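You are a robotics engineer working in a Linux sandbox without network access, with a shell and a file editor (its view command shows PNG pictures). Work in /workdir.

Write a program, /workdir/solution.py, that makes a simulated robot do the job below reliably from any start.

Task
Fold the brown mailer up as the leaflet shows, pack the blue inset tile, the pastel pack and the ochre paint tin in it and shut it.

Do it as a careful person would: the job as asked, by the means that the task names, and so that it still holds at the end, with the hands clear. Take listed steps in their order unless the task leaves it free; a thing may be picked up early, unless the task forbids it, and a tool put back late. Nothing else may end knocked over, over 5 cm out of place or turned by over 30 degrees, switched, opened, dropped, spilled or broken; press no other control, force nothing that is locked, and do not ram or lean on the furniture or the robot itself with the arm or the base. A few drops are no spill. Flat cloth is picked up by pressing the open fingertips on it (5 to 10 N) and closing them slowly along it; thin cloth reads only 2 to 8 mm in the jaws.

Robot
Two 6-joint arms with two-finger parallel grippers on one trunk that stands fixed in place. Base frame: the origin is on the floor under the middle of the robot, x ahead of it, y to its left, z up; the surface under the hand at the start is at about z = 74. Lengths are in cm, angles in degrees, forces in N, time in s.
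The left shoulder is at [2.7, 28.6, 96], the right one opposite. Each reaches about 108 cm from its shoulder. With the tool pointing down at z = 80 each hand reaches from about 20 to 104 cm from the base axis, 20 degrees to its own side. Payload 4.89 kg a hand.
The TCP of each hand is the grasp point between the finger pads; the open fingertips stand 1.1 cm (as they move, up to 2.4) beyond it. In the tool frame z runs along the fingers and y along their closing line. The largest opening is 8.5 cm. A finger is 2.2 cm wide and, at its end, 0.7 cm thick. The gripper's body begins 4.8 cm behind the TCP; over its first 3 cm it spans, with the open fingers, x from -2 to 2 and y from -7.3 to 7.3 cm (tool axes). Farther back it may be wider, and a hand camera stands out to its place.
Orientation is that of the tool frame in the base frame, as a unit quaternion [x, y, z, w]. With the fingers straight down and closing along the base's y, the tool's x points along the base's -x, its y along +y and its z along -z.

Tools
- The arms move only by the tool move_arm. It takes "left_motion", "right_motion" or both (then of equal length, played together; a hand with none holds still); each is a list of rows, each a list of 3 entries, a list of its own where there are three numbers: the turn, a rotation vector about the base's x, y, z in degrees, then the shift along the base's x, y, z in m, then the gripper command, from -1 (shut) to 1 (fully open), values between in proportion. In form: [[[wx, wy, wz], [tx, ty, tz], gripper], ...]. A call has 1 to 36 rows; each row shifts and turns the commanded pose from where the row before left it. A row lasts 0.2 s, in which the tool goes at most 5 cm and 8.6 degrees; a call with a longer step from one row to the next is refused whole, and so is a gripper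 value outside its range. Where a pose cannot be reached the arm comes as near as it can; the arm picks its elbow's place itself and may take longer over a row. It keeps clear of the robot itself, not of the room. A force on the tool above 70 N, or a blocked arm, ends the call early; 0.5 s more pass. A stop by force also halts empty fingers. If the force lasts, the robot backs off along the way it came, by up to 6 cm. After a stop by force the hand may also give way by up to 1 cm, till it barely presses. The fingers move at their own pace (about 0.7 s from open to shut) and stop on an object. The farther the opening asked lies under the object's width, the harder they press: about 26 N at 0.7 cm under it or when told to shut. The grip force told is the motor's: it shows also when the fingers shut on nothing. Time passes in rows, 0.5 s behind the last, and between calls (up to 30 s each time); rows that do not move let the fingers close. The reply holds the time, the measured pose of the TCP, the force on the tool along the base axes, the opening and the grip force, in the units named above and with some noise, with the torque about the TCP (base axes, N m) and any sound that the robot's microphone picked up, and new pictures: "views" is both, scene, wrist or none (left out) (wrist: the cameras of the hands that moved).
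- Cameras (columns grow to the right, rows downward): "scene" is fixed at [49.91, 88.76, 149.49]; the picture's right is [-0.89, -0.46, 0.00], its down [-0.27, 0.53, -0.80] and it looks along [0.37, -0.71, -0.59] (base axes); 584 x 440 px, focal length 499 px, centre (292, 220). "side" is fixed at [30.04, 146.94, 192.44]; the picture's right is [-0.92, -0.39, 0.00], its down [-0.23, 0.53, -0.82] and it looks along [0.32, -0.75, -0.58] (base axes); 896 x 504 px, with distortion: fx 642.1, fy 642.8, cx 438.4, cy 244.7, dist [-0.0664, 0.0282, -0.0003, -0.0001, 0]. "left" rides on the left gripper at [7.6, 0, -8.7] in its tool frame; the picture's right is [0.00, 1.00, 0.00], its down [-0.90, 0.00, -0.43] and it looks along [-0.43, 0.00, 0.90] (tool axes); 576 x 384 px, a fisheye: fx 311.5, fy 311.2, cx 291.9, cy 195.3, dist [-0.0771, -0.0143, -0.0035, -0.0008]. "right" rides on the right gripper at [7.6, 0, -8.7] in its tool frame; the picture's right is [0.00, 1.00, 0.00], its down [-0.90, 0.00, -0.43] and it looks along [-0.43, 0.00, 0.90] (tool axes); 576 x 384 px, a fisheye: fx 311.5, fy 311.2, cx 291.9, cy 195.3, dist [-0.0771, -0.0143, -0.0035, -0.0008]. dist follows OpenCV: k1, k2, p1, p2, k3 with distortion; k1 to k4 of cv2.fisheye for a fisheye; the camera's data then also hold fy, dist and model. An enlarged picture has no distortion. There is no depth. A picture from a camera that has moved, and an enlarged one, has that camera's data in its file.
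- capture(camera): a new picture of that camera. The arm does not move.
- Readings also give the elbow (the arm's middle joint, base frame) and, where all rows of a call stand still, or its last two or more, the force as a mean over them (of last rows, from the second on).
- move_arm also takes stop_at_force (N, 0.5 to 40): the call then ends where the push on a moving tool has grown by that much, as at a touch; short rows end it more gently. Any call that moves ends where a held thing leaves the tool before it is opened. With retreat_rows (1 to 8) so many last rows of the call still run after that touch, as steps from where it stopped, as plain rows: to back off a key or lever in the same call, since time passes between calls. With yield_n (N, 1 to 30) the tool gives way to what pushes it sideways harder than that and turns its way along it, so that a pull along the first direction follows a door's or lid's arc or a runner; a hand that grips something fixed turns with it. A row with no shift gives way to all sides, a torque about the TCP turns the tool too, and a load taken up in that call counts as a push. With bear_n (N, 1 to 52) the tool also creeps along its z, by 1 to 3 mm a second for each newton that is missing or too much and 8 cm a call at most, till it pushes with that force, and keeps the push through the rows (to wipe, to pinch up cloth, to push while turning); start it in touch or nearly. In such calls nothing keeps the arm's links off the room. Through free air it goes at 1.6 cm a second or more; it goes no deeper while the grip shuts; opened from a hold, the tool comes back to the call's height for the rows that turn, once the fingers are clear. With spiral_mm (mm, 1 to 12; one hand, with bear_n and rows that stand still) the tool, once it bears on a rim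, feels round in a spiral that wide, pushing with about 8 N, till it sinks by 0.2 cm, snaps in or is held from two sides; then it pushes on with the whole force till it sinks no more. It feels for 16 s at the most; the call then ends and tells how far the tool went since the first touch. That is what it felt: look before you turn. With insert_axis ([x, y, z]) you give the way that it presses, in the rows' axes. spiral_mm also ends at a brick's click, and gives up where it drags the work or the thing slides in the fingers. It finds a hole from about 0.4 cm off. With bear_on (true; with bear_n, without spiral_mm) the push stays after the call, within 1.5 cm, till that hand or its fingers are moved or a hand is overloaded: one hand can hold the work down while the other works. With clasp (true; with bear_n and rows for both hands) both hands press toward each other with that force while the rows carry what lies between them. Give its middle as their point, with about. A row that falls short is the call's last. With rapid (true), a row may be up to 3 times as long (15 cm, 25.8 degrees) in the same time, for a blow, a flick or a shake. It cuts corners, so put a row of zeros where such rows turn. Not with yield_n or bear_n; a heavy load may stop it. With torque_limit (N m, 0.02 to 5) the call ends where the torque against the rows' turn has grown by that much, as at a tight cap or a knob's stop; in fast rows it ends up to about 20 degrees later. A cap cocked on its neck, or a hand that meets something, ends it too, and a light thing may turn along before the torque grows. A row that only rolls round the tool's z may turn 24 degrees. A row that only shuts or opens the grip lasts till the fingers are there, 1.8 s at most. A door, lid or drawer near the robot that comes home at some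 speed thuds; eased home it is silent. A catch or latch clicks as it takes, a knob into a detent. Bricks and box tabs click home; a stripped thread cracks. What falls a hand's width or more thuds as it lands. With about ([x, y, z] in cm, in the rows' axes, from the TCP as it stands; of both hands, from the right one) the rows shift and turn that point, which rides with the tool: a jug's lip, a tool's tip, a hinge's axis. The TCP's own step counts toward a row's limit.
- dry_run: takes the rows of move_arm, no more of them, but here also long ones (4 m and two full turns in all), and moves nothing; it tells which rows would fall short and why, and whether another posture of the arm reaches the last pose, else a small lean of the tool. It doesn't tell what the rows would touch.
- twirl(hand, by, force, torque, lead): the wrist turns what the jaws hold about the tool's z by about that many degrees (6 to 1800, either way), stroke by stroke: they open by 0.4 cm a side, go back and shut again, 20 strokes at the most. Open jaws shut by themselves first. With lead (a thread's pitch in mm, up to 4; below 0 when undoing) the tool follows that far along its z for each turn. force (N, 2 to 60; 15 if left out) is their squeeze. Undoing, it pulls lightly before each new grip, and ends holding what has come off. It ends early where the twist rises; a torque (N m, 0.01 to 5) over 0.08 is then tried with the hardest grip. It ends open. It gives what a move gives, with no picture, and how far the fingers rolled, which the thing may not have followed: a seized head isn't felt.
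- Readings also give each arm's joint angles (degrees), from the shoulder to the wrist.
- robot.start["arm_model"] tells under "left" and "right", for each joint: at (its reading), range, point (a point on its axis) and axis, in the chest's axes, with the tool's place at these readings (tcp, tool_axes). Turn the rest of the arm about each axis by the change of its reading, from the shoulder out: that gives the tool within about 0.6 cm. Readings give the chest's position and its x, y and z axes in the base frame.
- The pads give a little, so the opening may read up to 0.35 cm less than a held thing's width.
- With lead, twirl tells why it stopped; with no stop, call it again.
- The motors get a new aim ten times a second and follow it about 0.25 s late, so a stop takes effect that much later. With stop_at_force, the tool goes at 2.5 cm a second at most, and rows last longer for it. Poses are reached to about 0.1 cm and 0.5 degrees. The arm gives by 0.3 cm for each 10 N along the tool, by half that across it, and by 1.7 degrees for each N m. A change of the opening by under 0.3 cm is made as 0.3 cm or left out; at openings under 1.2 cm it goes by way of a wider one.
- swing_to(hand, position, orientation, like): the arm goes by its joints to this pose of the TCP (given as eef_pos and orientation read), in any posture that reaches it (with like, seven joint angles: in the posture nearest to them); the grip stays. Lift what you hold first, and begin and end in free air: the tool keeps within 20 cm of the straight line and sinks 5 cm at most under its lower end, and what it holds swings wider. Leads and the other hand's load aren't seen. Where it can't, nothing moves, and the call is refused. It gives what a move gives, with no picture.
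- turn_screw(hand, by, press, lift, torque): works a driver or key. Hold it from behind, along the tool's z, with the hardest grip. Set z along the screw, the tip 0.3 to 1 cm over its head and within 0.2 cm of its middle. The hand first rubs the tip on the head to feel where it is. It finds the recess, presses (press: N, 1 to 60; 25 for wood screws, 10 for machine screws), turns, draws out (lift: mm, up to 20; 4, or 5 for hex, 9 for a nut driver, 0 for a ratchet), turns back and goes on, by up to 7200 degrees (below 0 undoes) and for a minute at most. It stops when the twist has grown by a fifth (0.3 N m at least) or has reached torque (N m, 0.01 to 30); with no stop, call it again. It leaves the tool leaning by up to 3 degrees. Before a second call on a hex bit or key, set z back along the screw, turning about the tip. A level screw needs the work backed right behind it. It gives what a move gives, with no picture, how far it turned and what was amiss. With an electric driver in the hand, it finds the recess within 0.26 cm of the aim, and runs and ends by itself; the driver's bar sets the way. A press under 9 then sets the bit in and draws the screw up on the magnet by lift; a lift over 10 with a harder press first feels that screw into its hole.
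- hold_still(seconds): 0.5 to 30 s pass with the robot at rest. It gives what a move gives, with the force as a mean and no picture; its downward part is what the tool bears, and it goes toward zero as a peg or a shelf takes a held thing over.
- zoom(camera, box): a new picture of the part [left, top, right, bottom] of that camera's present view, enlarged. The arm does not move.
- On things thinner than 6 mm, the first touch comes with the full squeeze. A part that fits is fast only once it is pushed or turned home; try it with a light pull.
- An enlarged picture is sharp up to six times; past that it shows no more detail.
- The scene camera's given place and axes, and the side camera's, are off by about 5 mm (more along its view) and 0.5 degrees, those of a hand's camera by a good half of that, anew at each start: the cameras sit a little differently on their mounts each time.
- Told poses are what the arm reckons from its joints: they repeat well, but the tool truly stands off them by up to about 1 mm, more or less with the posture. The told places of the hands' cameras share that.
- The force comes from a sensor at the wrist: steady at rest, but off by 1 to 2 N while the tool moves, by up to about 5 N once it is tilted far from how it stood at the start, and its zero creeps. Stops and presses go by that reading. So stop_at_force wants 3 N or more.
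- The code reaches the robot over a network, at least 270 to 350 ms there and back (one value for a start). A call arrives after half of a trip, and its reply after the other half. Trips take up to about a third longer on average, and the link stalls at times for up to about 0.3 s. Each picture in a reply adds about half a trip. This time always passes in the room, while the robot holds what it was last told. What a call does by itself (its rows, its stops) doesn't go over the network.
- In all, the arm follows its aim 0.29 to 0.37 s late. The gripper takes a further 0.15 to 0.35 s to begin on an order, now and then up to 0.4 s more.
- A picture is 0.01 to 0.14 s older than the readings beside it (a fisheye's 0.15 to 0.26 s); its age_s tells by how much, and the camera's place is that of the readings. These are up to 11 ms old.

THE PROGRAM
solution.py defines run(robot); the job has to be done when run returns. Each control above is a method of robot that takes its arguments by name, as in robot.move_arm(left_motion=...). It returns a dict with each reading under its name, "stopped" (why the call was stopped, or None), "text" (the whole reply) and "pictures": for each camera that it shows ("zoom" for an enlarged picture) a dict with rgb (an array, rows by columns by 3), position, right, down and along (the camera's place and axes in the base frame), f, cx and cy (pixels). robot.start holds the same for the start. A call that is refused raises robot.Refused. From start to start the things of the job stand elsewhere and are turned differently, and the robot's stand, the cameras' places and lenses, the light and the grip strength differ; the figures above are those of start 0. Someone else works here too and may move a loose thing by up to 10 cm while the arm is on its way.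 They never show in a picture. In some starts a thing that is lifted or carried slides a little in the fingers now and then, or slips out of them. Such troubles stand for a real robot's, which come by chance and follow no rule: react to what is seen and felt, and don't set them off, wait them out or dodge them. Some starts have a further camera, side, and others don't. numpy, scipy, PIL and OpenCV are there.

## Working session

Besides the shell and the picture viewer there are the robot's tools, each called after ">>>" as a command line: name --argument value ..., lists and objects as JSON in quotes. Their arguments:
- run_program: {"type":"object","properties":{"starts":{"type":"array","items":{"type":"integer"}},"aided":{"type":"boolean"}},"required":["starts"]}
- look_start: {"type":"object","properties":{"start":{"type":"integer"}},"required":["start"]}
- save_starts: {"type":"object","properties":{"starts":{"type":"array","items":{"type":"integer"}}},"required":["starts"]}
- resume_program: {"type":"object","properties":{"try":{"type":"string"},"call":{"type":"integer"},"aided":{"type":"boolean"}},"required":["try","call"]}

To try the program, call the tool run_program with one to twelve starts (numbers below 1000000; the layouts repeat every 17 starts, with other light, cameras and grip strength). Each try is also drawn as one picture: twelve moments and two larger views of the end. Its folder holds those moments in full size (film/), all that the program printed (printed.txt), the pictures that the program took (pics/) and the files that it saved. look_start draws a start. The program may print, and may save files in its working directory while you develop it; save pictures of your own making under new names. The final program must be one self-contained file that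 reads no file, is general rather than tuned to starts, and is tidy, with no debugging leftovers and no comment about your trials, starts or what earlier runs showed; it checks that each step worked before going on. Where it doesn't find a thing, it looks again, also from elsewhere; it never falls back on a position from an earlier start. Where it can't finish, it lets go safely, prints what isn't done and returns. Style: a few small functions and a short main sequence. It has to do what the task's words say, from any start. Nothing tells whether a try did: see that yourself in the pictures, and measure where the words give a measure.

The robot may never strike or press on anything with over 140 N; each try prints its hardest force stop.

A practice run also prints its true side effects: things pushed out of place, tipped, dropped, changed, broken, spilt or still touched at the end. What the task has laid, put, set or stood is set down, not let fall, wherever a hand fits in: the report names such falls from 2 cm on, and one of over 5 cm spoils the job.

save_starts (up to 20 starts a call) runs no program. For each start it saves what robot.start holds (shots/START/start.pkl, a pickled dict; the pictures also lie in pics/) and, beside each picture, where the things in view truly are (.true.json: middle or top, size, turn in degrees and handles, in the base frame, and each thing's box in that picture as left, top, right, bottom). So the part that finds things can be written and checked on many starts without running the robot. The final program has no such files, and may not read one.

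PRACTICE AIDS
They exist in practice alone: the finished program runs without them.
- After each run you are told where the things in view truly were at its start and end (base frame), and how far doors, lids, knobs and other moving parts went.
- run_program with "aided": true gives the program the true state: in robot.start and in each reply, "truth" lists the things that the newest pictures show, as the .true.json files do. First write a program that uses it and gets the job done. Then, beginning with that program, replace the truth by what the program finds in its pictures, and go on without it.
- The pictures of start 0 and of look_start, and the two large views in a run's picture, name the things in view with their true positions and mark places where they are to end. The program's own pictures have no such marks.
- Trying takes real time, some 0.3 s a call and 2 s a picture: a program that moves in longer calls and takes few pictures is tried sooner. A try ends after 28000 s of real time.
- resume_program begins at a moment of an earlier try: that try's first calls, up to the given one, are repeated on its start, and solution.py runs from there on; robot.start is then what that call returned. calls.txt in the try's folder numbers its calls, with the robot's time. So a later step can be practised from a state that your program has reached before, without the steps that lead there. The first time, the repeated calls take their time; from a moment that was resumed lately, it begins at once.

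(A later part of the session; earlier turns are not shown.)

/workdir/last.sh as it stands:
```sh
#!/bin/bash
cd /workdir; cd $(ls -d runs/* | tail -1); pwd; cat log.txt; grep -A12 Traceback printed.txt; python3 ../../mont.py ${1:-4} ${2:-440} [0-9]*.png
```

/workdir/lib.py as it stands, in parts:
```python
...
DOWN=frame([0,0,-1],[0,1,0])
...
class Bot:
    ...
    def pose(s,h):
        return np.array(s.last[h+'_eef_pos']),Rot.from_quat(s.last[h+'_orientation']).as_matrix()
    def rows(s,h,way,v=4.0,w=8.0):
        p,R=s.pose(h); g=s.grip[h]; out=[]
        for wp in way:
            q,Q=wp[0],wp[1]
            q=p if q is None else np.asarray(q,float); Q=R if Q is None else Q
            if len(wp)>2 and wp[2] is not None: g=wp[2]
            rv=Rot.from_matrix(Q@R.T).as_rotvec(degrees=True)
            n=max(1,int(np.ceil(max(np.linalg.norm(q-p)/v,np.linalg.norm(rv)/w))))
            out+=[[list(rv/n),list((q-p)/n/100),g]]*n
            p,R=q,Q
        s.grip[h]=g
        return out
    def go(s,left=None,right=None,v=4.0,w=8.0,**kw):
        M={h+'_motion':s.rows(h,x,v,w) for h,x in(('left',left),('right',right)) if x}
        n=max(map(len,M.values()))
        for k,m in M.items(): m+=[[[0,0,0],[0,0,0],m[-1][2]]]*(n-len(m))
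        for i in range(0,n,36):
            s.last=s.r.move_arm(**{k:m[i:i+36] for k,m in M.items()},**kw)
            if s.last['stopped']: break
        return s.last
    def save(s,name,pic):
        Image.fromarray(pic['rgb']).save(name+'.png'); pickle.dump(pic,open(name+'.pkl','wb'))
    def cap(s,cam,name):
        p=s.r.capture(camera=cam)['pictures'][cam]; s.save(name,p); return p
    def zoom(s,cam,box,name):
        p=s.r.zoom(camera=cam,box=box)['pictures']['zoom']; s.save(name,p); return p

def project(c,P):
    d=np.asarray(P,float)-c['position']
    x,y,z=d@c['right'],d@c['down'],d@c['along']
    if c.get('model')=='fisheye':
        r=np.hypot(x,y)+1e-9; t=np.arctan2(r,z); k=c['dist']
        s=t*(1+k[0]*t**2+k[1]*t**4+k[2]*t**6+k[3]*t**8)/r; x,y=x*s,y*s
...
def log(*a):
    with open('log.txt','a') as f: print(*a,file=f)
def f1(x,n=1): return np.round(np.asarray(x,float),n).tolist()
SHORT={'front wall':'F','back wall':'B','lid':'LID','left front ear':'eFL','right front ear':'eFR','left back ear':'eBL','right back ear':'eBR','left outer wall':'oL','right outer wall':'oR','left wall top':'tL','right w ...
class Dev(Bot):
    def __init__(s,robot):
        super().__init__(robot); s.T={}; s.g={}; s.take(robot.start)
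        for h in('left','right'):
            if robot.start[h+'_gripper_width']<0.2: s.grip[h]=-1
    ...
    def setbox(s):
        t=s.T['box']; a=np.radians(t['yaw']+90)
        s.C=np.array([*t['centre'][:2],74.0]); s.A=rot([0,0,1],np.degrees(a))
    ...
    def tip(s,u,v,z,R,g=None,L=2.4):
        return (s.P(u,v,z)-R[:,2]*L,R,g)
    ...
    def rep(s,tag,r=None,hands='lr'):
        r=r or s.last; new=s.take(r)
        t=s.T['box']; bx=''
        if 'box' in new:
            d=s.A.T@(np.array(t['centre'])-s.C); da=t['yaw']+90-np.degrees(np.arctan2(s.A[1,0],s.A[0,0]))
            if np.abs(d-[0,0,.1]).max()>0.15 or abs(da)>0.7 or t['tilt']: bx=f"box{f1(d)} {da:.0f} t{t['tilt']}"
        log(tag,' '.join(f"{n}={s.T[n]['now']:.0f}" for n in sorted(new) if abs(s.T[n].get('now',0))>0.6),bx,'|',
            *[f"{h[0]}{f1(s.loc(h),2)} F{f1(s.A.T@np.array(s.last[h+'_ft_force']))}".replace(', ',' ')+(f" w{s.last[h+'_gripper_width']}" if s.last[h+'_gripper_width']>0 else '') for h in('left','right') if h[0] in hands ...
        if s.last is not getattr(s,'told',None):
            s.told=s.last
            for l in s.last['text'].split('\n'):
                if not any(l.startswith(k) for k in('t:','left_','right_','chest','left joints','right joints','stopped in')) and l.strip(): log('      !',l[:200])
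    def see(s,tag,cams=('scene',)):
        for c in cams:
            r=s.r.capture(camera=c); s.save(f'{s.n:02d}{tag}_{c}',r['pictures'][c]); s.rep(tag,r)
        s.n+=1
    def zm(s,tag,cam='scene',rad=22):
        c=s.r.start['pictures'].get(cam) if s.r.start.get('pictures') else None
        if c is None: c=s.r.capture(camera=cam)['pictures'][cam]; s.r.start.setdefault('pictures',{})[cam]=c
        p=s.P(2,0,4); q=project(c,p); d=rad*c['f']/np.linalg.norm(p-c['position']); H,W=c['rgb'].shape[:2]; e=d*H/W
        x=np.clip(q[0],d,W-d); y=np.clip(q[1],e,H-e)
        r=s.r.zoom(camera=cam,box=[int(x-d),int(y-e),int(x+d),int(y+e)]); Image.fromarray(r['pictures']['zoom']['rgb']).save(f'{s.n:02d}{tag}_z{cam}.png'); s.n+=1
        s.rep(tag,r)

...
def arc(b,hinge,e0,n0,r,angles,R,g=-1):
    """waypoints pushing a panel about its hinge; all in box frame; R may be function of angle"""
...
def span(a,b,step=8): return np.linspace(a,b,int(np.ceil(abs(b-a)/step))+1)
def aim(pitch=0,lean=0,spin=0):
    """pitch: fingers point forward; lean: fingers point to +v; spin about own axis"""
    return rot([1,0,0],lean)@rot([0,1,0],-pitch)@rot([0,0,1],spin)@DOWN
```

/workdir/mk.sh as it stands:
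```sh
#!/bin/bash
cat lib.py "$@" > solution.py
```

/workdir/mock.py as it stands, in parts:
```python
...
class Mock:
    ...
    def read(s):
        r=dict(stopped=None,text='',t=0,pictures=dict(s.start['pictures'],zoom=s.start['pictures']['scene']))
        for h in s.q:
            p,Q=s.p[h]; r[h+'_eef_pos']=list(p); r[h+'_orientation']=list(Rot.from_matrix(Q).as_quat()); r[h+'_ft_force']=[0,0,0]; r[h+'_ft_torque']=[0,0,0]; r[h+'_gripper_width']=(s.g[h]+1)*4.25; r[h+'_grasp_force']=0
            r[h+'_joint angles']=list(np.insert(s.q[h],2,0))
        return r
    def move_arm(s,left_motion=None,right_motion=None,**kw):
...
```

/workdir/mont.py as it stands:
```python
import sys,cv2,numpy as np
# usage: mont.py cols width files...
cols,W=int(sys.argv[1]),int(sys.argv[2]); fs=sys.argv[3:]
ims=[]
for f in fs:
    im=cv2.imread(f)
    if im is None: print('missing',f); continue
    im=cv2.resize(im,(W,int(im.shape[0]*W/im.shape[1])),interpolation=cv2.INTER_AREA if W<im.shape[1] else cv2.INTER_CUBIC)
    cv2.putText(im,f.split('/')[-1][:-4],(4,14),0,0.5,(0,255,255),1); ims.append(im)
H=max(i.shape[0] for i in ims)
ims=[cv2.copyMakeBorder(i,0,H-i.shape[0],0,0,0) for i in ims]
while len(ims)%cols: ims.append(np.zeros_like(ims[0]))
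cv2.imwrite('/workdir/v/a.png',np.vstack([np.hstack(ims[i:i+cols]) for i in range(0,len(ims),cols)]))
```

```bash
cd /workdir; ./last.sh 4 440
```

```text
/workdir/runs/009_start5
press   | l[3.55 0.05 -1.04] F[-1.4 0.5 5.6] w8.52 r[-6.22 -33.09 18.6] F[0.2 0.2 1.2] 
dragged  box[2.8, -0.2, 0.1] -1 t0 | l[3.7 -0.04 -1.32] F[4.9 0.0 11.3] w8.8 r[5.03 -33.02 18.61] F[0.1 0.3 1.2] 
drag  box[2.8, -0.2, 0.1] -1 t0 | l[-6.25 2.07 3.46] F[0.3 1.3 -1.6] r[5.03 -33.02 18.61] F[-0.2 -0.1 1.3] 
seesaw F=-2 box[2.7, -0.2, 1.0] -1 t10 | l[-6.47 1.99 -0.26] F[0.5 0.6 -0.3] r[27.01 -13.95 1.09] F[1.4 -0.8 -1.3] 
{'tuck flap': {'name': 'brown mailer tuck flap', 'centre': [91.2, -2.9, 79.7], 'handles': [[93.2, -3.0, 80.0]], 'moves': 'turns', 'axis': [-0.02, -1.0, 0.0], 'pivot': [88.5, -2.9, 79.2], 'now': 0.0, 'shut_open': [90.0, 0.0]}} {'name': 'brown mailer lid', 'centre': [82.3, -2.7, 78.2], 'moves': 'turns', 'axis': [-0.02, -1.0, 0.0], 'pivot': [76.2, -2.5, 77.2], 'now': -0.1, 'shut_open': [90.0, 0.0]}
under B=-1 F=-2 wR=2 box[1.7, 1.0, 0.9] 4 t11 | l[-6.48 2.01 -0.29] F[0.4 0.9 -1.8] r[26.47 -7.73 1.13] F[2.7 -0.6 -1.5] 
hold B=6 F=-2 LID=3 wR=7 box[1.8, 1.1, 0.5] 4 t5 | l[0.57 1.98 1.24] F[0.0 2.1 9.7] r[26.47 -7.76 1.14] F[2.0 -1.4 -2.5] 
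B60 B=20 F=-2 LID=9 wR=32 box[1.3, 1.1, 1.9] 4 t27 | l[0.28 1.99 1.85] F[-8.1 6.0 22.1] r[17.21 -7.75 16.51] F[4.2 -2.7 -2.9] 
back B=16 F=-2 LID=6 wR=31 box[1.7, 1.1, 1.0] 5 t14 | l[0.5 1.99 1.47] F[-2.3 3.3 15.2] r[22.91 -7.61 11.32] F[2.8 -1.4 -2.4] 
B90 B=84 F=-2 LID=8 wR=15 box[1.7, 1.1, 0.6] 5 t7 | l[0.49 1.98 1.39] F[2.0 1.8 10.4] r[7.33 -7.23 20.13] F[2.2 -0.9 -1.3] 
back B=30 F=-2 wR=14 box[1.8, 1.1, 0.1] 5 t0 | l[0.54 2.0 1.08] F[0.5 1.7 6.5] r[22.91 -7.64 11.24] F[1.3 -0.8 -1.6] 
B110 B=27 F=-2 box[1.8, 1.1, 0.1] 5 t0 | l[0.54 2.0 1.08] F[0.7 2.0 6.3] r[0.35 -6.74 19.97] F[1.8 -0.3 -1.5] 
back B=25 F=-2 LID=-1 wR=13 box[1.8, 1.1, 0.1] 5 t0 | l[0.53 2.0 1.08] F[0.7 1.9 6.4] r[24.48 -7.72 9.09] F[2.1 -0.9 -0.4] 
B120 B=25 F=-2 box[1.8, 1.1, 0.1] 5 t0 | l[0.53 2.0 1.08] F[0.7 2.2 6.6] r[-2.82 -6.72 18.47] F[2.2 -0.8 -1.7] 
back B=25 F=-2 LID=-1 wR=13 box[1.8, 1.1, 0.1] 5 t0 | l[0.53 2.0 1.08] F[0.7 1.6 6.4] r[22.97 -7.68 11.26] F[1.8 -1.1 -1.3] 
later B=25 F=-2 LID=-1 wR=13 box[1.7, 1.1, 0.1] 5 t0 | l[0.53 2.0 1.08] F[0.7 1.6 6.4] r[22.97 -7.68 11.26] F[1.8 -1.1 -1.3] 
later B=25 F=-2 LID=-1 wR=13 box[1.7, 1.1, 0.1] 5 t0 | l[0.53 2.0 1.08] F[0.7 1.6 6.4] r[22.97 -7.68 11.26] F[1.8 -1.1 -1.3] 
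```

View /workdir/v/a.png

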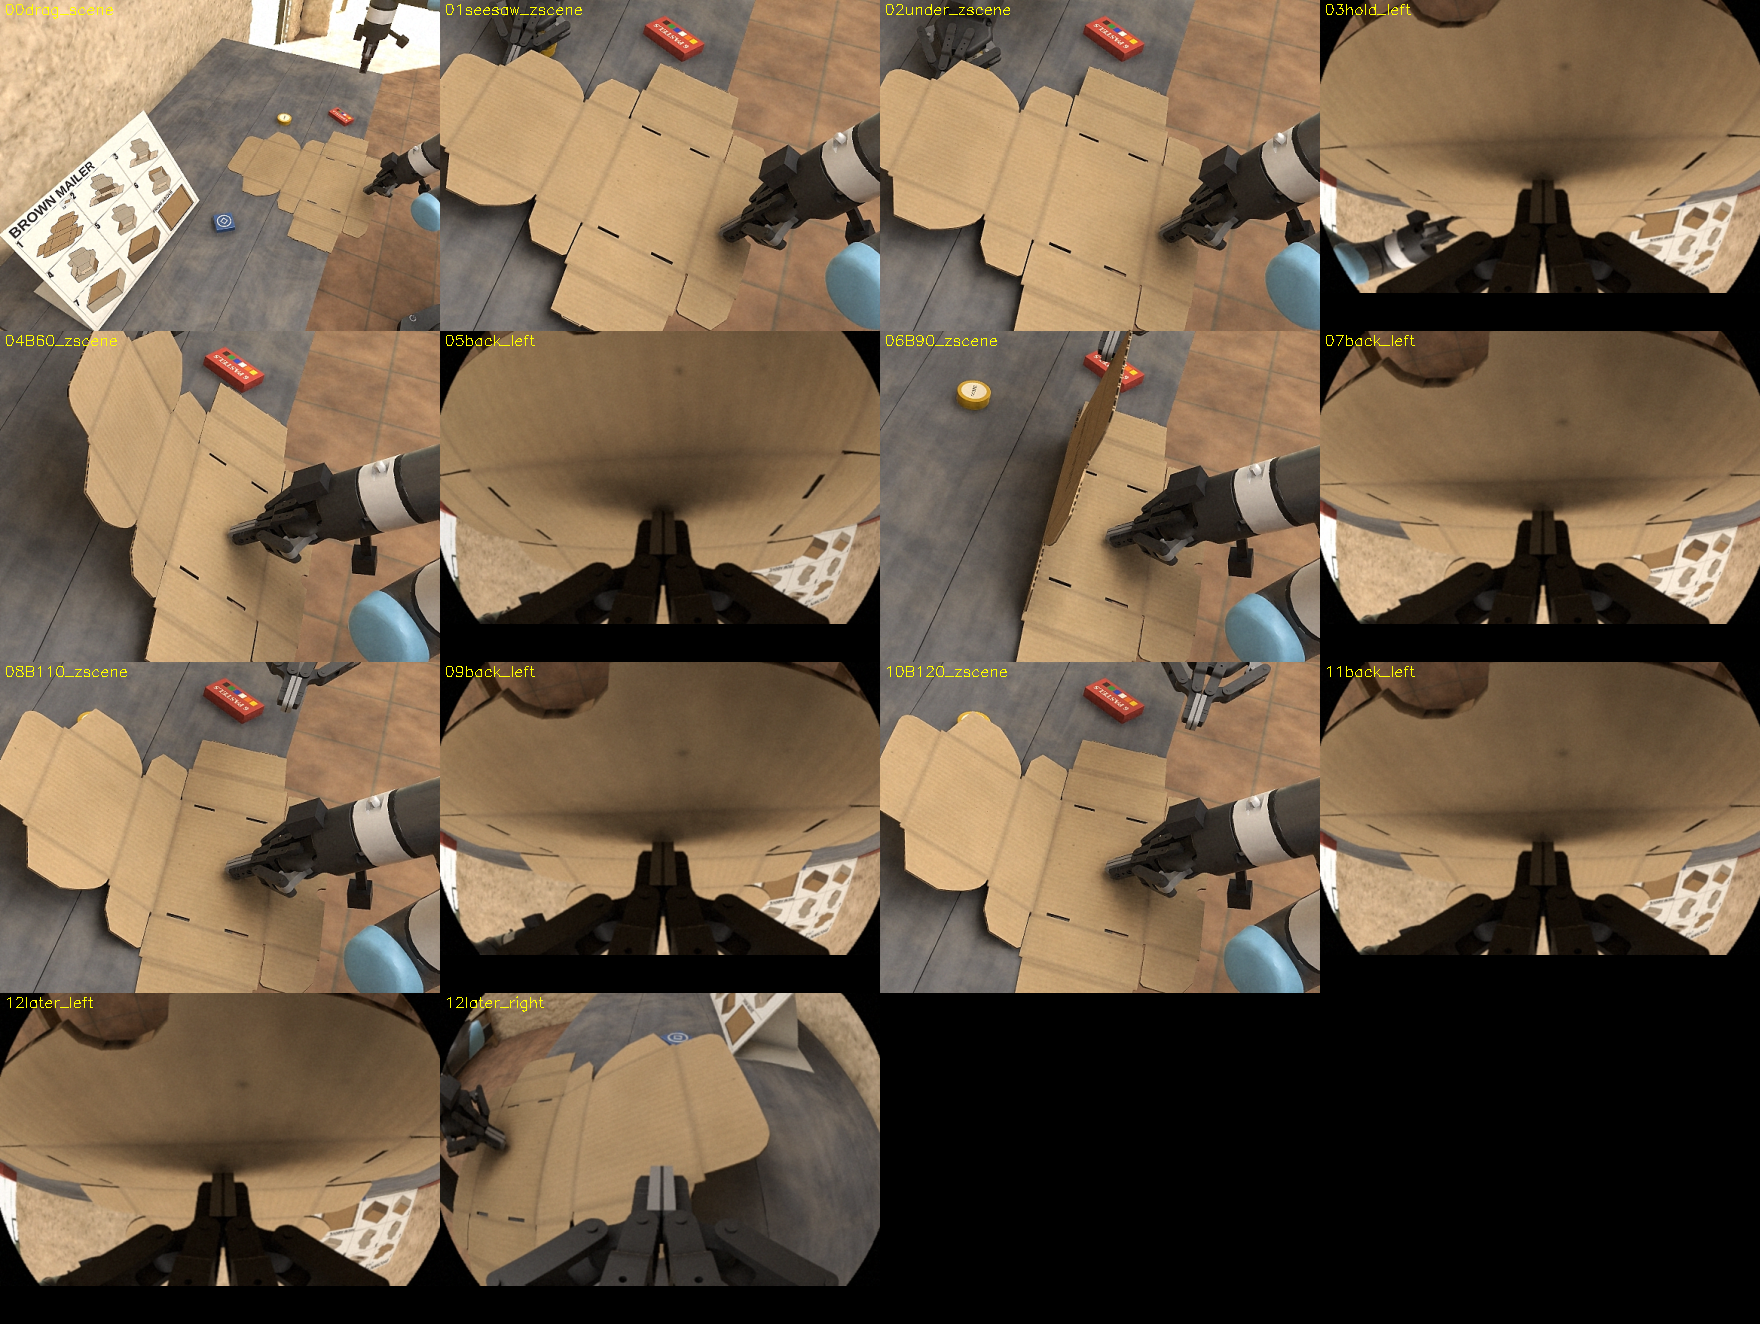

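```bash
cd /workdir; sed -i "s/'left lid wing':'wL'/'tuck flap':'TF','left lid wing':'wL'/" lib.py; cat > t.py <<'E'
def run(robot):
    b=Dev(robot); b.setbox()
    b.go(right=[([60,-35,95],DOWN,-1)])
    for k in range(2):
        R=b.A@aim()
        b.go(left=[b.tip(3.5,0,4,R,0.7,1.45),b.tip(3.5,0,1,R,0.7,1.45)])
        b.go(left=[b.tip(3.5,0,-0.2,R,0.7,1.45)]+[(None,None)]*2,v=0.3); b.rep('press')
        b.C=np.array([61,-4,74.]); b.A=np.eye(3); R=aim()
        b.go(left=[b.tip(3.5,0,-0.2,R,0.7,1.45)],v=0.5,w=1); b.rep('dragged')
        b.go(left=[b.tip(3.5,0,4,R,0.7,1.45)]); b.see('drag',['left']); b.setbox()
    RL=b.A@aim(0,-35)
    RR=aim(45,10)
    b.go(left=[b.tip(1.5,2,5,RL,-1),b.tip(1.5,2,1.2,RL,-1)],right=[b.tip(-18,-6,5,b.A@RR),b.tip(-18,-6,-2,b.A@RR),b.tip(-11,-6,-2,b.A@RR)])
    b.go(left=[b.tip(1.5,2,0.0,RL,-1)],v=0.3); b.rep('hold')
    for a in (60,90,110,125):
        way=arc(b,[-6.4,-6,.15],[-1,0,0],[0,0,1],5,span(0 if a==60 else 30,a),RR)
        b.go(right=way,v=1); b.see(f'F{a}',['right'])
        b.go(right=way[::-1][:int((a-30)/8)+1],v=1); b.see('back',['right'])
    robot.hold_still(seconds=20); b.see('later',['right']); b.zm('F')
E
./mk.sh t.py; python3 mock.py 10
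```

```text
(no output)
```

>>> run_program --starts '[10]' --aided true

```text
start 10: the program ran to its end; ended at 78 s after 32 calls; force stops 0; side effects: order box is still touched; picture: runs/010_start10/film.png
truly, at the start (base frame, cm): brown mailer middle [69.8, -6.6, 74.1], turned -85.0 degrees; blue inset tile middle [67.7, 30.1, 74.8], turned -88.0 degrees; brown mailer inside top [70.2, -6.6, 74.3], turned -85.0 degrees; pastel pack middle [71.6, -40.9, 74.8], turned -16.0 degrees; ochre paint tin middle [91.8, -38.0, 74.8], turned -88.0 degrees; brown mailer left inner wall middle [67.9, 13.7, 74.1], turned to 0.0 degrees (shut 90.0, open 0.0); brown mailer left front ear middle [59.2, 5.3, 74.1], turned to -0.0 degrees (shut 90.0, open 0.0); brown mailer left wall top middle [68.2, 10.3, 74.1], turned to 0.0 degrees (shut 90.0, open 0.0); brown mailer left outer wall middle [68.5, 6.8, 74.1], turned to 0.0 degrees (shut 90.0, open 0.0); brown mailer right inner wall middle [71.6, -27.0, 74.1], turned to 0.0 degrees (shut 90.0, open 0.0); brown mailer left back ear middle [78.0, 7.0, 74.1], turned to 0.0 degrees (shut 90.0, open 0.0); brown mailer right wall top middle [71.3, -23.6, 74.1], turned to 0.0 degrees (shut 90.0, open 0.0); brown mailer right front ear middle [61.5, -20.3, 74.1], turned to -0.0 degrees (shut 90.0, open 0.0); brown mailer front wall middle [60.3, -7.5, 74.1], turned to 0.0 degrees (shut 90.0, open 0.0); brown mailer right outer wall middle [71.0, -20.1, 74.1], turned to 0.0 degrees (shut 90.0, open 0.0); brown mailer right back ear middle [80.3, -18.6, 74.1], turned to 0.0 degrees (shut 90.0, open 0.0)
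truly, at the end (base frame, cm): brown mailer middle [62.0, -4.3, 74.1], turned -87.0 degrees; blue inset tile middle [67.7, 30.1, 74.8], turned -88.0 degrees; brown mailer inside top [62.4, -4.2, 74.3], turned -87.0 degrees; pastel pack middle [71.6, -40.9, 74.8], turned -16.0 degrees; ochre paint tin middle [91.8, -38.0, 74.8], turned -88.0 degrees; brown mailer front wall middle [52.5, -4.8, 74.2], turned to 0.8 degrees (shut 90.0, open 0.0); brown mailer right front ear middle [53.3, -17.6, 74.2], turned to -0.0 degrees (shut 90.0, open 0.0); brown mailer back wall middle [71.5, -3.7, 74.1], turned to 0.0 degrees (shut 90.0, open 0.0); brown mailer left outer wall middle [61.2, 9.2, 74.2], turned to 0.1 degrees (shut 90.0, open 0.0); brown mailer left back ear middle [70.7, 9.1, 74.2], turned to 0.1 degrees (shut 90.0, open 0.0); brown mailer left wall top middle [61.0, 12.7, 74.2], turned to -0.0 degrees (shut 90.0, open 0.0); brown mailer left front ear middle [51.8, 8.1, 74.2], turned to 0.0 degrees (shut 90.0, open 0.0); brown mailer right outer wall middle [62.7, -17.7, 74.2], turned to 0.0 degrees (shut 90.0, open 0.0); brown mailer left inner wall middle [60.8, 16.1, 74.2], turned to -0.0 degrees (shut 90.0, open 0.0); brown mailer right wall top middle [62.9, -21.2, 74.2], turned to -0.1 degrees (shut 90.0, open 0.0); brown mailer lid middle [80.9, -3.2, 74.1], turned to -0.0 degrees (shut 90.0, open 0.0)
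truly, parts that move: brown mailer left inner wall turns from 90 (shut) to 0 (open) degrees: 0 at the start, 0 to 0 on the way, -0 at the end; brown mailer left front ear turns from 90 (shut) to 0 (open) degrees: -0 at the start, -0 to -0 on the way, 0 at the end; brown mailer left wall top turns from 90 (shut) to 0 (open) degrees: 0 at the start, 0 to 0 on the way, -0 at the end; brown mailer left outer wall turns from 90 (shut) to 0 (open) degrees: 0 at the start, 0 to 0.1 on the way, 0.1 at the end; brown mailer right inner wall turns from 90 (shut) to 0 (open) degrees: 0 at the start, 0 to 0 on the way, -0 at the end; brown mailer left back ear turns from 90 (shut) to 0 (open) degrees: 0 at the start, 0 to 0.1 on the way, 0.1 at the end; brown mailer right wall top turns from 90 (shut) to 0 (open) degrees: 0 at the start, -0.1 to 0 on the way, -0.1 at the end; brown mailer right front ear turns from 90 (shut) to 0 (open) degrees: -0 at the start, -0 to -0 on the way, -0 at the end
```

```bash
cd /workdir; ./last.sh 4 440
```

```text
/workdir/runs/010_start10
press   | l[3.48 -0.03 -0.52] F[-3.1 -0.3 11.4] w7.32 r[-12.27 -27.41 18.6] F[-0.1 -0.3 -0.2] 
dragged  box[1.7, -1.2, 0.1] 2 t0 | l[3.76 -0.02 -1.26] F[3.5 -1.3 7.7] w7.48 r[-1.02 -30.98 18.59] F[0.2 -0.3 -0.1] 
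drag  box[1.6, -1.2, 0.1] 2 t0 | l[3.33 0.1 2.53] F[-0.4 -0.6 0.0] w7.13 r[-1.01 -30.98 18.58] F[-0.1 -0.2 0.0] stopped in row 2 (left hand): the held thing left the tool; 
press   | l[3.54 -0.11 -0.51] F[-4.1 1.9 13.4] w7.24 r[-3.68 -29.66 18.61] F[-0.1 -0.4 0.5] 
dragged oR=1 box[0.5, -0.5, 0.1] 1 t0 | l[3.86 -0.25 -0.81] F[5.3 -4.4 17.8] w7.45 r[-1.03 -30.98 18.6] F[0.3 -0.1 0.0] 
drag  box[0.2, -0.3, 0.1] 0 t0 | l[3.06 0.31 1.93] F[0.7 -0.4 -0.5] w7.13 r[-1.0 -30.98 18.57] F[0.3 -0.5 0.1] stopped in row 1 (left hand): the held thing left the tool; 
hold   | l[1.57 2.03 0.47] F[-2.7 0.3 11.5] r[-18.05 -6.0 0.24] F[1.0 -1.0 0.3] 
F60 F=1 box[0.8, 0.1, 0.1] 3 t0 | l[1.77 2.12 0.48] F[2.5 1.5 9.9] r[-9.81 -6.5 3.53] F[0.8 -1.5 0.0] 
back F=1 box[0.8, 0.1, 0.1] 3 t0 | l[1.77 2.12 0.48] F[2.5 1.2 9.7] r[-11.24 -6.46 2.18] F[1.0 -1.3 0.2] 
F90 F=1 box[0.8, 0.1, 0.1] 3 t0 | l[1.75 2.11 0.48] F[2.2 1.3 9.9] r[-7.37 -5.91 4.36] F[0.8 -1.3 0.0] 
back F=1 box[0.8, 0.1, 0.1] 3 t0 | l[1.75 2.11 0.48] F[2.3 1.1 10.2] r[-11.17 -6.52 2.21] F[0.7 -1.3 -0.3] 
F110 F=1 box[0.8, 0.1, 0.1] 3 t0 | l[1.74 2.1 0.48] F[2.2 0.8 9.5] r[-5.66 -5.19 4.22] F[0.4 -1.3 0.1] 
back F=1 box[0.8, 0.1, 0.1] 3 t0 | l[1.74 2.09 0.48] F[2.3 0.9 9.7] r[-11.53 -6.52 1.67] F[0.9 -1.2 0.2] 
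F125 F=1 box[0.8, 0.1, 0.1] 3 t0 | l[1.73 2.09 0.48] F[1.8 0.6 9.9] r[-4.45 -5.18 3.64] F[1.0 -0.9 0.5] 
back F=1 box[0.8, 0.1, 0.1] 3 t0 | l[1.73 2.08 0.48] F[1.8 0.3 9.9] r[-11.19 -6.5 2.23] F[0.9 -1.3 0.4] 
later F=1 box[0.8, 0.0, 0.1] 3 t0 | l[1.73 2.08 0.48] F[1.8 0.3 9.9] r[-11.19 -6.5 2.23] F[0.9 -1.3 0.4] 
F F=1 box[0.8, 0.0, 0.1] 3 t0 | l[1.73 2.08 0.48] F[1.8 0.3 9.9] r[-11.19 -6.5 2.23] F[0.9 -1.3 0.4] 
```

```bash
cd /workdir; python3 - <<'E'
s=open('lib.py').read()
a=s.index("    def rows(s,h"); b=s.index("    def save(s")
s=s[:a]+'''    def rows(s,h,way,v=4.0,w=8.0):
        p,R=s.cmd[h]; g=s.grip[h]; out=[]
        for wp in way:
            q,Q=wp[0],wp[1]
            q=p if q is None else np.asarray(q,float); Q=R if Q is None else Q
            if len(wp)>2 and wp[2] is not None: g=wp[2]
            rv=Rot.from_matrix(Q@R.T).as_rotvec(degrees=True)
            n=max(1,int(np.ceil(max(np.linalg.norm(q-p)/v,np.linalg.norm(rv)/w))))
            out+=[(p+(q-p)*k/n,Rot.from_rotvec(rv*k/n,degrees=True).as_matrix()@R,g) for k in range(1,n+1)]
            p,R=q,Q
        return out
    def go(s,left=None,right=None,v=4.0,w=8.0,**kw):
        M={h:s.rows(h,x,v,w) for h,x in(('left',left),('right',right)) if x}
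        n=max(map(len,M.values()))
        for m in M.values(): m+=[m[-1]]*(n-len(m))
        for i in range(0,n,36):
            A={}
            for h,m in M.items():
                A[h+'_motion']=[]
                for q,Q,g in m[i:i+36]:
                    p,R=s.cmd[h]; A[h+'_motion'].append([Rot.from_matrix(Q@R.T).as_rotvec(degrees=True).tolist(),((q-p)/100).tolist(),g]); s.cmd[h]=(q,Q); s.grip[h]=g
            s.last=s.r.move_arm(**A,**kw)
            why=s.last['stopped']
            if why or 'out of reach' in s.last['text']:
                for h in M: s.cmd[h]=s.pose(h)
                if why and 'left the tool' in why:
                    k=i+int(why.split('row')[1].split()[0].strip(':,'))
                    log('   (resume)')
                    return s.go(**{h:m[min(k,n-1):] for h,m in M.items()},v=max(v,4),w=8.5,**kw)
                break
        return s.last
'''+s[b:]
s=s.replace("        s.n=0\n","        s.n=0; s.cmd={h:s.pose(h) for h in s.grip}\n")
open('lib.py','w').write(s)
E
sed -i 's/0.7,1.45/0.4,1.9/g; s/3.5,0,-0.2/3.5,0,-0.05/g' t.py; ./mk.sh t.py; python3 mock.py 10
```

```text
(no output)
```

>>> run_program --starts '[10]' --aided true

```text
start 10: the program ran to its end; ended at 78 s after 32 calls; force stops 0; side effects: order box is still touched; picture: runs/011_start10/film.png
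truly, at the start (base frame, cm): brown mailer middle [69.8, -6.6, 74.1], turned -85.0 degrees; blue inset tile middle [67.7, 30.1, 74.8], turned -88.0 degrees; brown mailer inside top [70.2, -6.6, 74.3], turned -85.0 degrees; pastel pack middle [71.6, -40.9, 74.8], turned -16.0 degrees; ochre paint tin middle [91.8, -38.0, 74.8], turned -88.0 degrees; brown mailer left inner wall middle [67.9, 13.7, 74.1], turned to 0.0 degrees (shut 90.0, open 0.0); brown mailer left front ear middle [59.2, 5.3, 74.1], turned to -0.0 degrees (shut 90.0, open 0.0); brown mailer left wall top middle [68.2, 10.3, 74.1], turned to 0.0 degrees (shut 90.0, open 0.0); brown mailer left outer wall middle [68.5, 6.8, 74.1], turned to 0.0 degrees (shut 90.0, open 0.0); brown mailer right inner wall middle [71.6, -27.0, 74.1], turned to 0.0 degrees (shut 90.0, open 0.0); brown mailer left back ear middle [78.0, 7.0, 74.1], turned to 0.0 degrees (shut 90.0, open 0.0); brown mailer right wall top middle [71.3, -23.6, 74.1], turned to 0.0 degrees (shut 90.0, open 0.0); brown mailer right front ear middle [61.5, -20.3, 74.1], turned to -0.0 degrees (shut 90.0, open 0.0); brown mailer front wall middle [60.3, -7.5, 74.1], turned to 0.0 degrees (shut 90.0, open 0.0); brown mailer right outer wall middle [71.0, -20.1, 74.1], turned to 0.0 degrees (shut 90.0, open 0.0); brown mailer right back ear middle [80.3, -18.6, 74.1], turned to 0.0 degrees (shut 90.0, open 0.0)
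truly, at the end (base frame, cm): brown mailer middle [62.5, -4.8, 74.1], turned -86.0 degrees; blue inset tile middle [67.7, 30.1, 74.8], turned -88.0 degrees; brown mailer inside top [62.9, -4.8, 74.3], turned -86.0 degrees; pastel pack middle [71.6, -40.9, 74.8], turned -16.0 degrees; ochre paint tin middle [91.8, -38.0, 74.8], turned -88.0 degrees; brown mailer front wall middle [53.0, -5.5, 74.2], turned to 0.5 degrees (shut 90.0, open 0.0); brown mailer right front ear middle [54.0, -18.4, 74.2], turned to -0.0 degrees (shut 90.0, open 0.0); brown mailer back wall middle [72.0, -4.1, 74.2], turned to 0.0 degrees (shut 90.0, open 0.0); brown mailer left outer wall middle [61.5, 8.6, 74.2], turned to 0.1 degrees (shut 90.0, open 0.0); brown mailer left back ear middle [71.0, 8.7, 74.2], turned to 0.0 degrees (shut 90.0, open 0.0); brown mailer left wall top middle [61.3, 12.1, 74.2], turned to -0.0 degrees (shut 90.0, open 0.0); brown mailer left front ear middle [52.2, 7.3, 74.2], turned to -0.0 degrees (shut 90.0, open 0.0); brown mailer right outer wall middle [63.5, -18.3, 74.1], turned to 0.0 degrees (shut 90.0, open 0.0); brown mailer left inner wall middle [61.0, 15.5, 74.2], turned to -0.0 degrees (shut 90.0, open 0.0); brown mailer right wall top middle [63.7, -21.8, 74.2], turned to -0.0 degrees (shut 90.0, open 0.0); brown mailer right back ear middle [72.8, -17.0, 74.2], turned to 0.0 degrees (shut 90.0, open 0.0)
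truly, parts that move: brown mailer left inner wall turns from 90 (shut) to 0 (open) degrees: 0 at the start, 0 to 0 on the way, -0 at the end; brown mailer left front ear turns from 90 (shut) to 0 (open) degrees: -0 at the start, -0 to -0 on the way, -0 at the end; brown mailer left wall top turns from 90 (shut) to 0 (open) degrees: 0 at the start, 0 to 0 on the way, -0 at the end; brown mailer left outer wall turns from 90 (shut) to 0 (open) degrees: 0 at the start, 0 to 0.1 on the way, 0.1 at the end; brown mailer right inner wall turns from 90 (shut) to 0 (open) degrees: 0 at the start, 0 to 0 on the way, -0 at the end; brown mailer left back ear turns from 90 (shut) to 0 (open) degrees: 0 at the start, 0 to 0 on the way, 0 at the end; brown mailer right wall top turns from 90 (shut) to 0 (open) degrees: 0 at the start, 0 to 0 on the way, -0 at the end; brown mailer right front ear turns from 90 (shut) to 0 (open) degrees: -0 at the start, -0 to -0 on the way, -0 at the end
```

```bash
cd /workdir; ./last.sh 4 440
```

```text
/workdir/runs/011_start10
press   | l[3.51 -0.03 -0.14] F[-2.1 0.5 8.0] w5.99 r[-12.26 -27.42 18.6] F[-0.0 -0.5 0.1] 
dragged  box[2.5, -1.6, 0.1] 2 t0 | l[3.73 -0.06 -0.16] F[3.3 -0.5 6.6] w5.97 r[-1.01 -30.97 18.59] F[0.0 -0.3 0.3] 
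drag  box[2.5, -1.6, 0.1] 2 t0 | l[3.6 0.03 3.51] F[0.0 -0.9 -0.8] w5.91 r[-1.01 -30.98 18.58] F[0.1 -0.3 -0.2] 
press   | l[3.62 -0.02 -0.15] F[-1.9 0.9 7.4] w5.97 r[-4.55 -29.24 18.59] F[0.2 -0.2 0.4] 
dragged  box[0.8, -0.9, 0.1] 1 t0 | l[3.74 -0.1 -0.16] F[3.7 -1.8 7.5] w5.99 r[-1.02 -30.98 18.59] F[-0.1 -0.3 0.2] 
drag  box[0.7, -0.9, 0.1] 1 t0 | l[3.54 0.0 3.54] F[-0.2 -0.3 0.3] w5.91 r[-1.01 -30.98 18.58] F[0.1 -0.4 0.1] 
hold   | l[1.5 1.97 0.49] F[-2.4 -0.3 10.9] r[-18.06 -5.99 -0.06] F[0.9 -1.1 0.3] 
F60  box[0.8, 0.1, 0.1] 3 t0 | l[1.71 2.08 0.51] F[1.9 1.5 9.3] r[-9.79 -6.48 3.5] F[0.5 -1.0 -0.3] 
back  box[0.8, 0.1, 0.1] 3 t0 | l[1.7 2.07 0.51] F[1.9 1.2 9.6] r[-11.17 -6.51 2.18] F[0.6 -0.9 0.6] 
F90  box[0.8, 0.1, 0.1] 3 t0 | l[1.7 2.07 0.51] F[1.9 1.4 9.5] r[-7.31 -5.79 4.35] F[0.8 -1.1 0.0] 
back  box[0.8, 0.1, 0.1] 3 t0 | l[1.7 2.06 0.51] F[1.7 1.3 9.5] r[-11.24 -6.47 2.19] F[1.3 -1.2 -0.1] 
F110  box[0.8, 0.1, 0.1] 3 t0 | l[1.69 2.07 0.51] F[1.3 1.2 9.6] r[-5.57 -5.21 4.23] F[0.8 -0.8 0.0] 
back  box[0.8, 0.1, 0.1] 3 t0 | l[1.69 2.06 0.51] F[1.2 0.8 9.9] r[-11.58 -6.48 1.63] F[1.0 -1.0 0.1] 
F125  box[0.8, 0.1, 0.1] 3 t0 | l[1.68 2.05 0.51] F[1.5 0.4 9.9] r[-4.41 -5.24 3.69] F[0.5 -1.2 0.3] 
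back  box[0.8, 0.1, 0.1] 3 t0 | l[1.68 2.05 0.51] F[1.2 0.7 9.8] r[-11.18 -6.45 2.27] F[0.8 -1.2 0.3] 
later  box[0.8, 0.1, 0.1] 3 t0 | l[1.68 2.05 0.51] F[1.2 0.7 9.8] r[-11.18 -6.45 2.27] F[0.8 -1.2 0.3] 
F  box[0.8, 0.1, 0.1] 3 t0 | l[1.68 2.05 0.51] F[1.2 0.7 9.8] r[-11.18 -6.45 2.27] F[0.8 -1.2 0.3] 
```

```bash
cd /workdir; cat runs/011_start10/calls.txt | head -16; python3 - <<'E'
s=open('lib.py').read()
s=s.replace("            why=s.last['stopped']\n","""            why=s.last['stopped']
            for l in s.last['text'].split('\\n'):
                if not any(l.startswith(k) for k in('t:','left_','right_','chest','left joints','right joints')) and l.strip(): log('      !',l[:200])
""")
a=s.index("        if s.last is not getattr"); b=s.index("    def see(s")
s=s[:a]+s[b:]
s=s.replace(", (s.last['stopped'] or '')[:60])",")")
open('lib.py','w').write(s)
E
cat > t.py <<'E'
def run(robot):
    b=Dev(robot); b.see('x',['scene']); b.setbox()
    RL=b.A@aim(0,-35)
    RR=aim(45,10)
    b.go(left=[b.tip(1.5,2,5,RL,-1),b.tip(1.5,2,1.2,RL,-1)],right=[b.tip(-18,-6,5,b.A@RR),b.tip(-18,-6,-2,b.A@RR),b.tip(-11,-6,-2,b.A@RR)]); b.rep('a')
    log(b.last['text'])
    b.go(left=[b.tip(1.5,2,0.0,RL,-1)],v=0.3); b.rep('hold')
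    b.go(right=[b.tip(-18,-6,-2,b.A@RR),b.tip(-11,-6,-2,b.A@RR)]); b.rep('a')
    for a in (60,90,110,125):
        way=arc(b,[-6.4,-6,.15],[-1,0,0],[0,0,1],5,span(0 if a==60 else 30,a),RR)
        b.go(right=way,v=1); b.see(f'F{a}',['right'])
        b.go(right=way[::-1][:int((a-30)/8)+1],v=1); b.see('back',['right'])
    robot.hold_still(seconds=20); b.see('later',['right']); b.zm('F')
E
./mk.sh t.py
```

```text
1 2.3 s move_arm
2 5.2 s move_arm
3 7.4 s move_arm
4 12.2 s move_arm
5 13.5 s move_arm
6 13.8 s capture
7 15.5 s move_arm
8 17.6 s move_arm
9 19.8 s move_arm
10 21.2 s move_arm
11 21.4 s capture
12 24.9 s move_arm
13 26.9 s move_arm
14 30.7 s move_arm
15 30.9 s capture
16 33.0 s move_arm
```

>>> resume_program --try "runs/011_start10" --call 11 --aided true

```text
start 10: the program crashed; ended at 22 s after 1 calls; force stops 0; side effects: none; picture: runs/012_start10/film.png
truly, at the start (base frame, cm): brown mailer middle [69.8, -6.6, 74.1], turned -85.0 degrees; blue inset tile middle [67.7, 30.1, 74.8], turned -88.0 degrees; brown mailer inside top [70.2, -6.6, 74.3], turned -85.0 degrees; pastel pack middle [71.6, -40.9, 74.8], turned -16.0 degrees; ochre paint tin middle [91.8, -38.0, 74.8], turned -88.0 degrees; brown mailer left inner wall middle [67.9, 13.7, 74.1], turned to 0.0 degrees (shut 90.0, open 0.0); brown mailer left front ear middle [59.2, 5.3, 74.1], turned to -0.0 degrees (shut 90.0, open 0.0); brown mailer left wall top middle [68.2, 10.3, 74.1], turned to 0.0 degrees (shut 90.0, open 0.0); brown mailer left outer wall middle [68.5, 6.8, 74.1], turned to 0.0 degrees (shut 90.0, open 0.0); brown mailer right inner wall middle [71.6, -27.0, 74.1], turned to 0.0 degrees (shut 90.0, open 0.0); brown mailer left back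 ear middle [78.0, 7.0, 74.1], turned to 0.0 degrees (shut 90.0, open 0.0); brown mailer right wall top middle [71.3, -23.6, 74.1], turned to 0.0 degrees (shut 90.0, open 0.0); brown mailer right front ear middle [61.5, -20.3, 74.1], turned to -0.0 degrees (shut 90.0, open 0.0); brown mailer front wall middle [60.3, -7.5, 74.1], turned to 0.0 degrees (shut 90.0, open 0.0); brown mailer right outer wall middle [71.0, -20.1, 74.1], turned to 0.0 degrees (shut 90.0, open 0.0); brown mailer right back ear middle [80.3, -18.6, 74.1], turned to 0.0 degrees (shut 90.0, open 0.0)
truly, at the end (base frame, cm): brown mailer middle [61.7, -4.9, 74.1], turned -89.0 degrees; blue inset tile middle [67.7, 30.1, 74.8], turned -88.0 degrees; brown mailer inside top [62.1, -4.9, 74.3], turned -89.0 degrees; pastel pack middle [71.6, -40.9, 74.8], turned -16.0 degrees; ochre paint tin middle [91.8, -38.0, 74.8], turned -88.0 degrees; brown mailer back wall middle [71.3, -4.7, 74.1], turned to -0.0 degrees (shut 90.0, open 0.0); brown mailer front wall middle [52.2, -5.1, 74.2], turned to 0.0 degrees (shut 90.0, open 0.0); brown mailer left outer wall middle [61.4, 8.6, 74.2], turned to 0.0 degrees (shut 90.0, open 0.0); brown mailer left back ear middle [70.8, 8.2, 74.2], turned to 0.0 degrees (shut 90.0, open 0.0); brown mailer right outer wall middle [62.0, -18.4, 74.2], turned to 0.0 degrees (shut 90.0, open 0.0); brown mailer right back ear middle [71.5, -17.5, 74.2], turned to 0.0 degrees (shut 90.0, open 0.0); brown mailer lid middle [80.7, -4.4, 74.2], turned to 0.0 degrees (shut 90.0, open 0.0); brown mailer left wall top middle [61.3, 12.1, 74.2], turned to -0.0 degrees (shut 90.0, open 0.0); brown mailer left front ear middle [52.0, 7.7, 74.2], turned to 0.0 degrees (shut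 90.0, open 0.0); brown mailer right wall top middle [62.1, -21.9, 74.2], turned to -0.0 degrees (shut 90.0, open 0.0); brown mailer right front ear middle [52.6, -18.0, 74.2], turned to 0.0 degrees (shut 90.0, open 0.0)
truly, parts that move: brown mailer left inner wall turns from 90 (shut) to 0 (open) degrees: 0 at the start, 0 to 0 on the way, 0 at the end; brown mailer left front ear turns from 90 (shut) to 0 (open) degrees: -0 at the start, -0 to -0 on the way, 0 at the end; brown mailer left wall top turns from 90 (shut) to 0 (open) degrees: 0 at the start, 0 to 0 on the way, -0 at the end; brown mailer left outer wall turns from 90 (shut) to 0 (open) degrees: 0 at the start, 0 to 0 on the way, 0 at the end; brown mailer right inner wall turns from 90 (shut) to 0 (open) degrees: 0 at the start, 0 to 0 on the way, 0 at the end; brown mailer left back ear turns from 90 (shut) to 0 (open) degrees: 0 at the start, 0 to 0 on the way, 0 at the end; brown mailer right wall top turns from 90 (shut) to 0 (open) degrees: 0 at the start, 0 to 0 on the way, -0 at the end; brown mailer right front ear turns from 90 (shut) to 0 (open) degrees: -0 at the start, -0 to -0 on the way, 0 at the end
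Traceback (most recent call last):
  File "solution.py", line 133, in run
    b=Dev(robot); b.see('x',['scene']); b.setbox()
                  ~~~~~^^^^^^^^^^^^^^^
  File "solution.py", line 106, in see
    r=s.r.capture(camera=c); s.save(f'{s.n:02d}{tag}_{c}',r['pictures'][c]); s.rep(tag,r)
                                                                             ~~~~~^^^^^^^
  File "solution.py", line 100, in rep
    d=s.A.T@(np.array(t['centre'])-s.C); da=t['yaw']+90-np.degrees(np.arctan2(s.A[1,0],s.A[0,0]))
      ^^^
AttributeError: 'Dev' object has no attribute 'A'
```

```bash
cd /workdir; ./last.sh 4 440
```

```text
/workdir/runs/012_start10
Traceback (most recent call last):
  File "solution.py", line 133, in run
    b=Dev(robot); b.see('x',['scene']); b.setbox()
                  ~~~~~^^^^^^^^^^^^^^^
  File "solution.py", line 106, in see
    r=s.r.capture(camera=c); s.save(f'{s.n:02d}{tag}_{c}',r['pictures'][c]); s.rep(tag,r)
                                                                             ~~~~~^^^^^^^
  File "solution.py", line 100, in rep
    d=s.A.T@(np.array(t['centre'])-s.C); da=t['yaw']+90-np.degrees(np.arctan2(s.A[1,0],s.A[0,0]))cat: log.txt: No such file or directory
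```

```bash
cd /workdir; sed -i "s/s.T={}; s.g={}; s.take(robot.start)/s.T={}; s.take(robot.start); s.C=np.array([61,-4,74.]); s.A=np.eye(3)/" lib.py; ./mk.sh t.py; python3 mock.py 10
```

```text
(no output)
```

>>> resume_program --try "runs/011_start10" --call 11 --aided true

```text
start 10: the program ran to its end; ended at 80 s after 24 calls; force stops 0; side effects: order box is still touched; picture: runs/013_start10/film.png
truly, at the start (base frame, cm): brown mailer middle [69.8, -6.6, 74.1], turned -85.0 degrees; blue inset tile middle [67.7, 30.1, 74.8], turned -88.0 degrees; brown mailer inside top [70.2, -6.6, 74.3], turned -85.0 degrees; pastel pack middle [71.6, -40.9, 74.8], turned -16.0 degrees; ochre paint tin middle [91.8, -38.0, 74.8], turned -88.0 degrees; brown mailer left inner wall middle [67.9, 13.7, 74.1], turned to 0.0 degrees (shut 90.0, open 0.0); brown mailer left front ear middle [59.2, 5.3, 74.1], turned to -0.0 degrees (shut 90.0, open 0.0); brown mailer left wall top middle [68.2, 10.3, 74.1], turned to 0.0 degrees (shut 90.0, open 0.0); brown mailer left outer wall middle [68.5, 6.8, 74.1], turned to 0.0 degrees (shut 90.0, open 0.0); brown mailer right inner wall middle [71.6, -27.0, 74.1], turned to 0.0 degrees (shut 90.0, open 0.0); brown mailer left back ear middle [78.0, 7.0, 74.1], turned to 0.0 degrees (shut 90.0, open 0.0); brown mailer right wall top middle [71.3, -23.6, 74.1], turned to 0.0 degrees (shut 90.0, open 0.0); brown mailer right front ear middle [61.5, -20.3, 74.1], turned to -0.0 degrees (shut 90.0, open 0.0); brown mailer front wall middle [60.3, -7.5, 74.1], turned to 0.0 degrees (shut 90.0, open 0.0); brown mailer right outer wall middle [71.0, -20.1, 74.1], turned to 0.0 degrees (shut 90.0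, open 0.0); brown mailer right back ear middle [80.3, -18.6, 74.1], turned to 0.0 degrees (shut 90.0, open 0.0)
truly, at the end (base frame, cm): brown mailer middle [62.4, -4.9, 74.1], turned -86.0 degrees; blue inset tile middle [67.7, 30.1, 74.8], turned -88.0 degrees; brown mailer inside top [62.8, -4.8, 74.3], turned -86.0 degrees; pastel pack middle [71.6, -40.9, 74.8], turned -16.0 degrees; ochre paint tin middle [91.8, -38.0, 74.8], turned -88.0 degrees; brown mailer front wall middle [52.9, -5.5, 74.2], turned to 1.1 degrees (shut 90.0, open 0.0); brown mailer right front ear middle [53.9, -18.3, 74.2], turned to -0.0 degrees (shut 90.0, open 0.0); brown mailer back wall middle [71.9, -4.2, 74.1], turned to 0.0 degrees (shut 90.0, open 0.0); brown mailer left outer wall middle [61.5, 8.6, 74.2], turned to 0.1 degrees (shut 90.0, open 0.0); brown mailer left back ear middle [70.9, 8.6, 74.2], turned to 0.0 degrees (shut 90.0, open 0.0); brown mailer left wall top middle [61.2, 12.1, 74.2], turned to -0.0 degrees (shut 90.0, open 0.0); brown mailer left front ear middle [52.1, 7.3, 74.2], turned to -0.0 degrees (shut 90.0, open 0.0); brown mailer right outer wall middle [63.3, -18.3, 74.1], turned to 0.0 degrees (shut 90.0, open 0.0); brown mailer left inner wall middle [61.0, 15.5, 74.2], turned to -0.0 degrees (shut 90.0, open 0.0); brown mailer right wall top middle [63.5, -21.8, 74.2], turned to -0.0 degrees (shut 90.0, open 0.0); brown mailer lid middle [81.3, -3.6, 74.2], turned to -0.0 degrees (shut 90.0, open 0.0)
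truly, parts that move: brown mailer left inner wall turns from 90 (shut) to 0 (open) degrees: 0 at the start, 0 to 0 on the way, -0 at the end; brown mailer left front ear turns from 90 (shut) to 0 (open) degrees: -0 at the start, -0 to -0 on the way, -0 at the end; brown mailer left wall top turns from 90 (shut) to 0 (open) degrees: 0 at the start, 0 to 0 on the way, -0 at the end; brown mailer left outer wall turns from 90 (shut) to 0 (open) degrees: 0 at the start, 0 to 0.1 on the way, 0.1 at the end; brown mailer right inner wall turns from 90 (shut) to 0 (open) degrees: 0 at the start, 0 to 0 on the way, -0 at the end; brown mailer left back ear turns from 90 (shut) to 0 (open) degrees: 0 at the start, 0 to 0 on the way, 0 at the end; brown mailer right wall top turns from 90 (shut) to 0 (open) degrees: 0 at the start, 0 to 0 on the way, -0 at the end; brown mailer right front ear turns from 90 (shut) to 0 (open) degrees: -0 at the start, -0 to -0 on the way, -0 at the end
```

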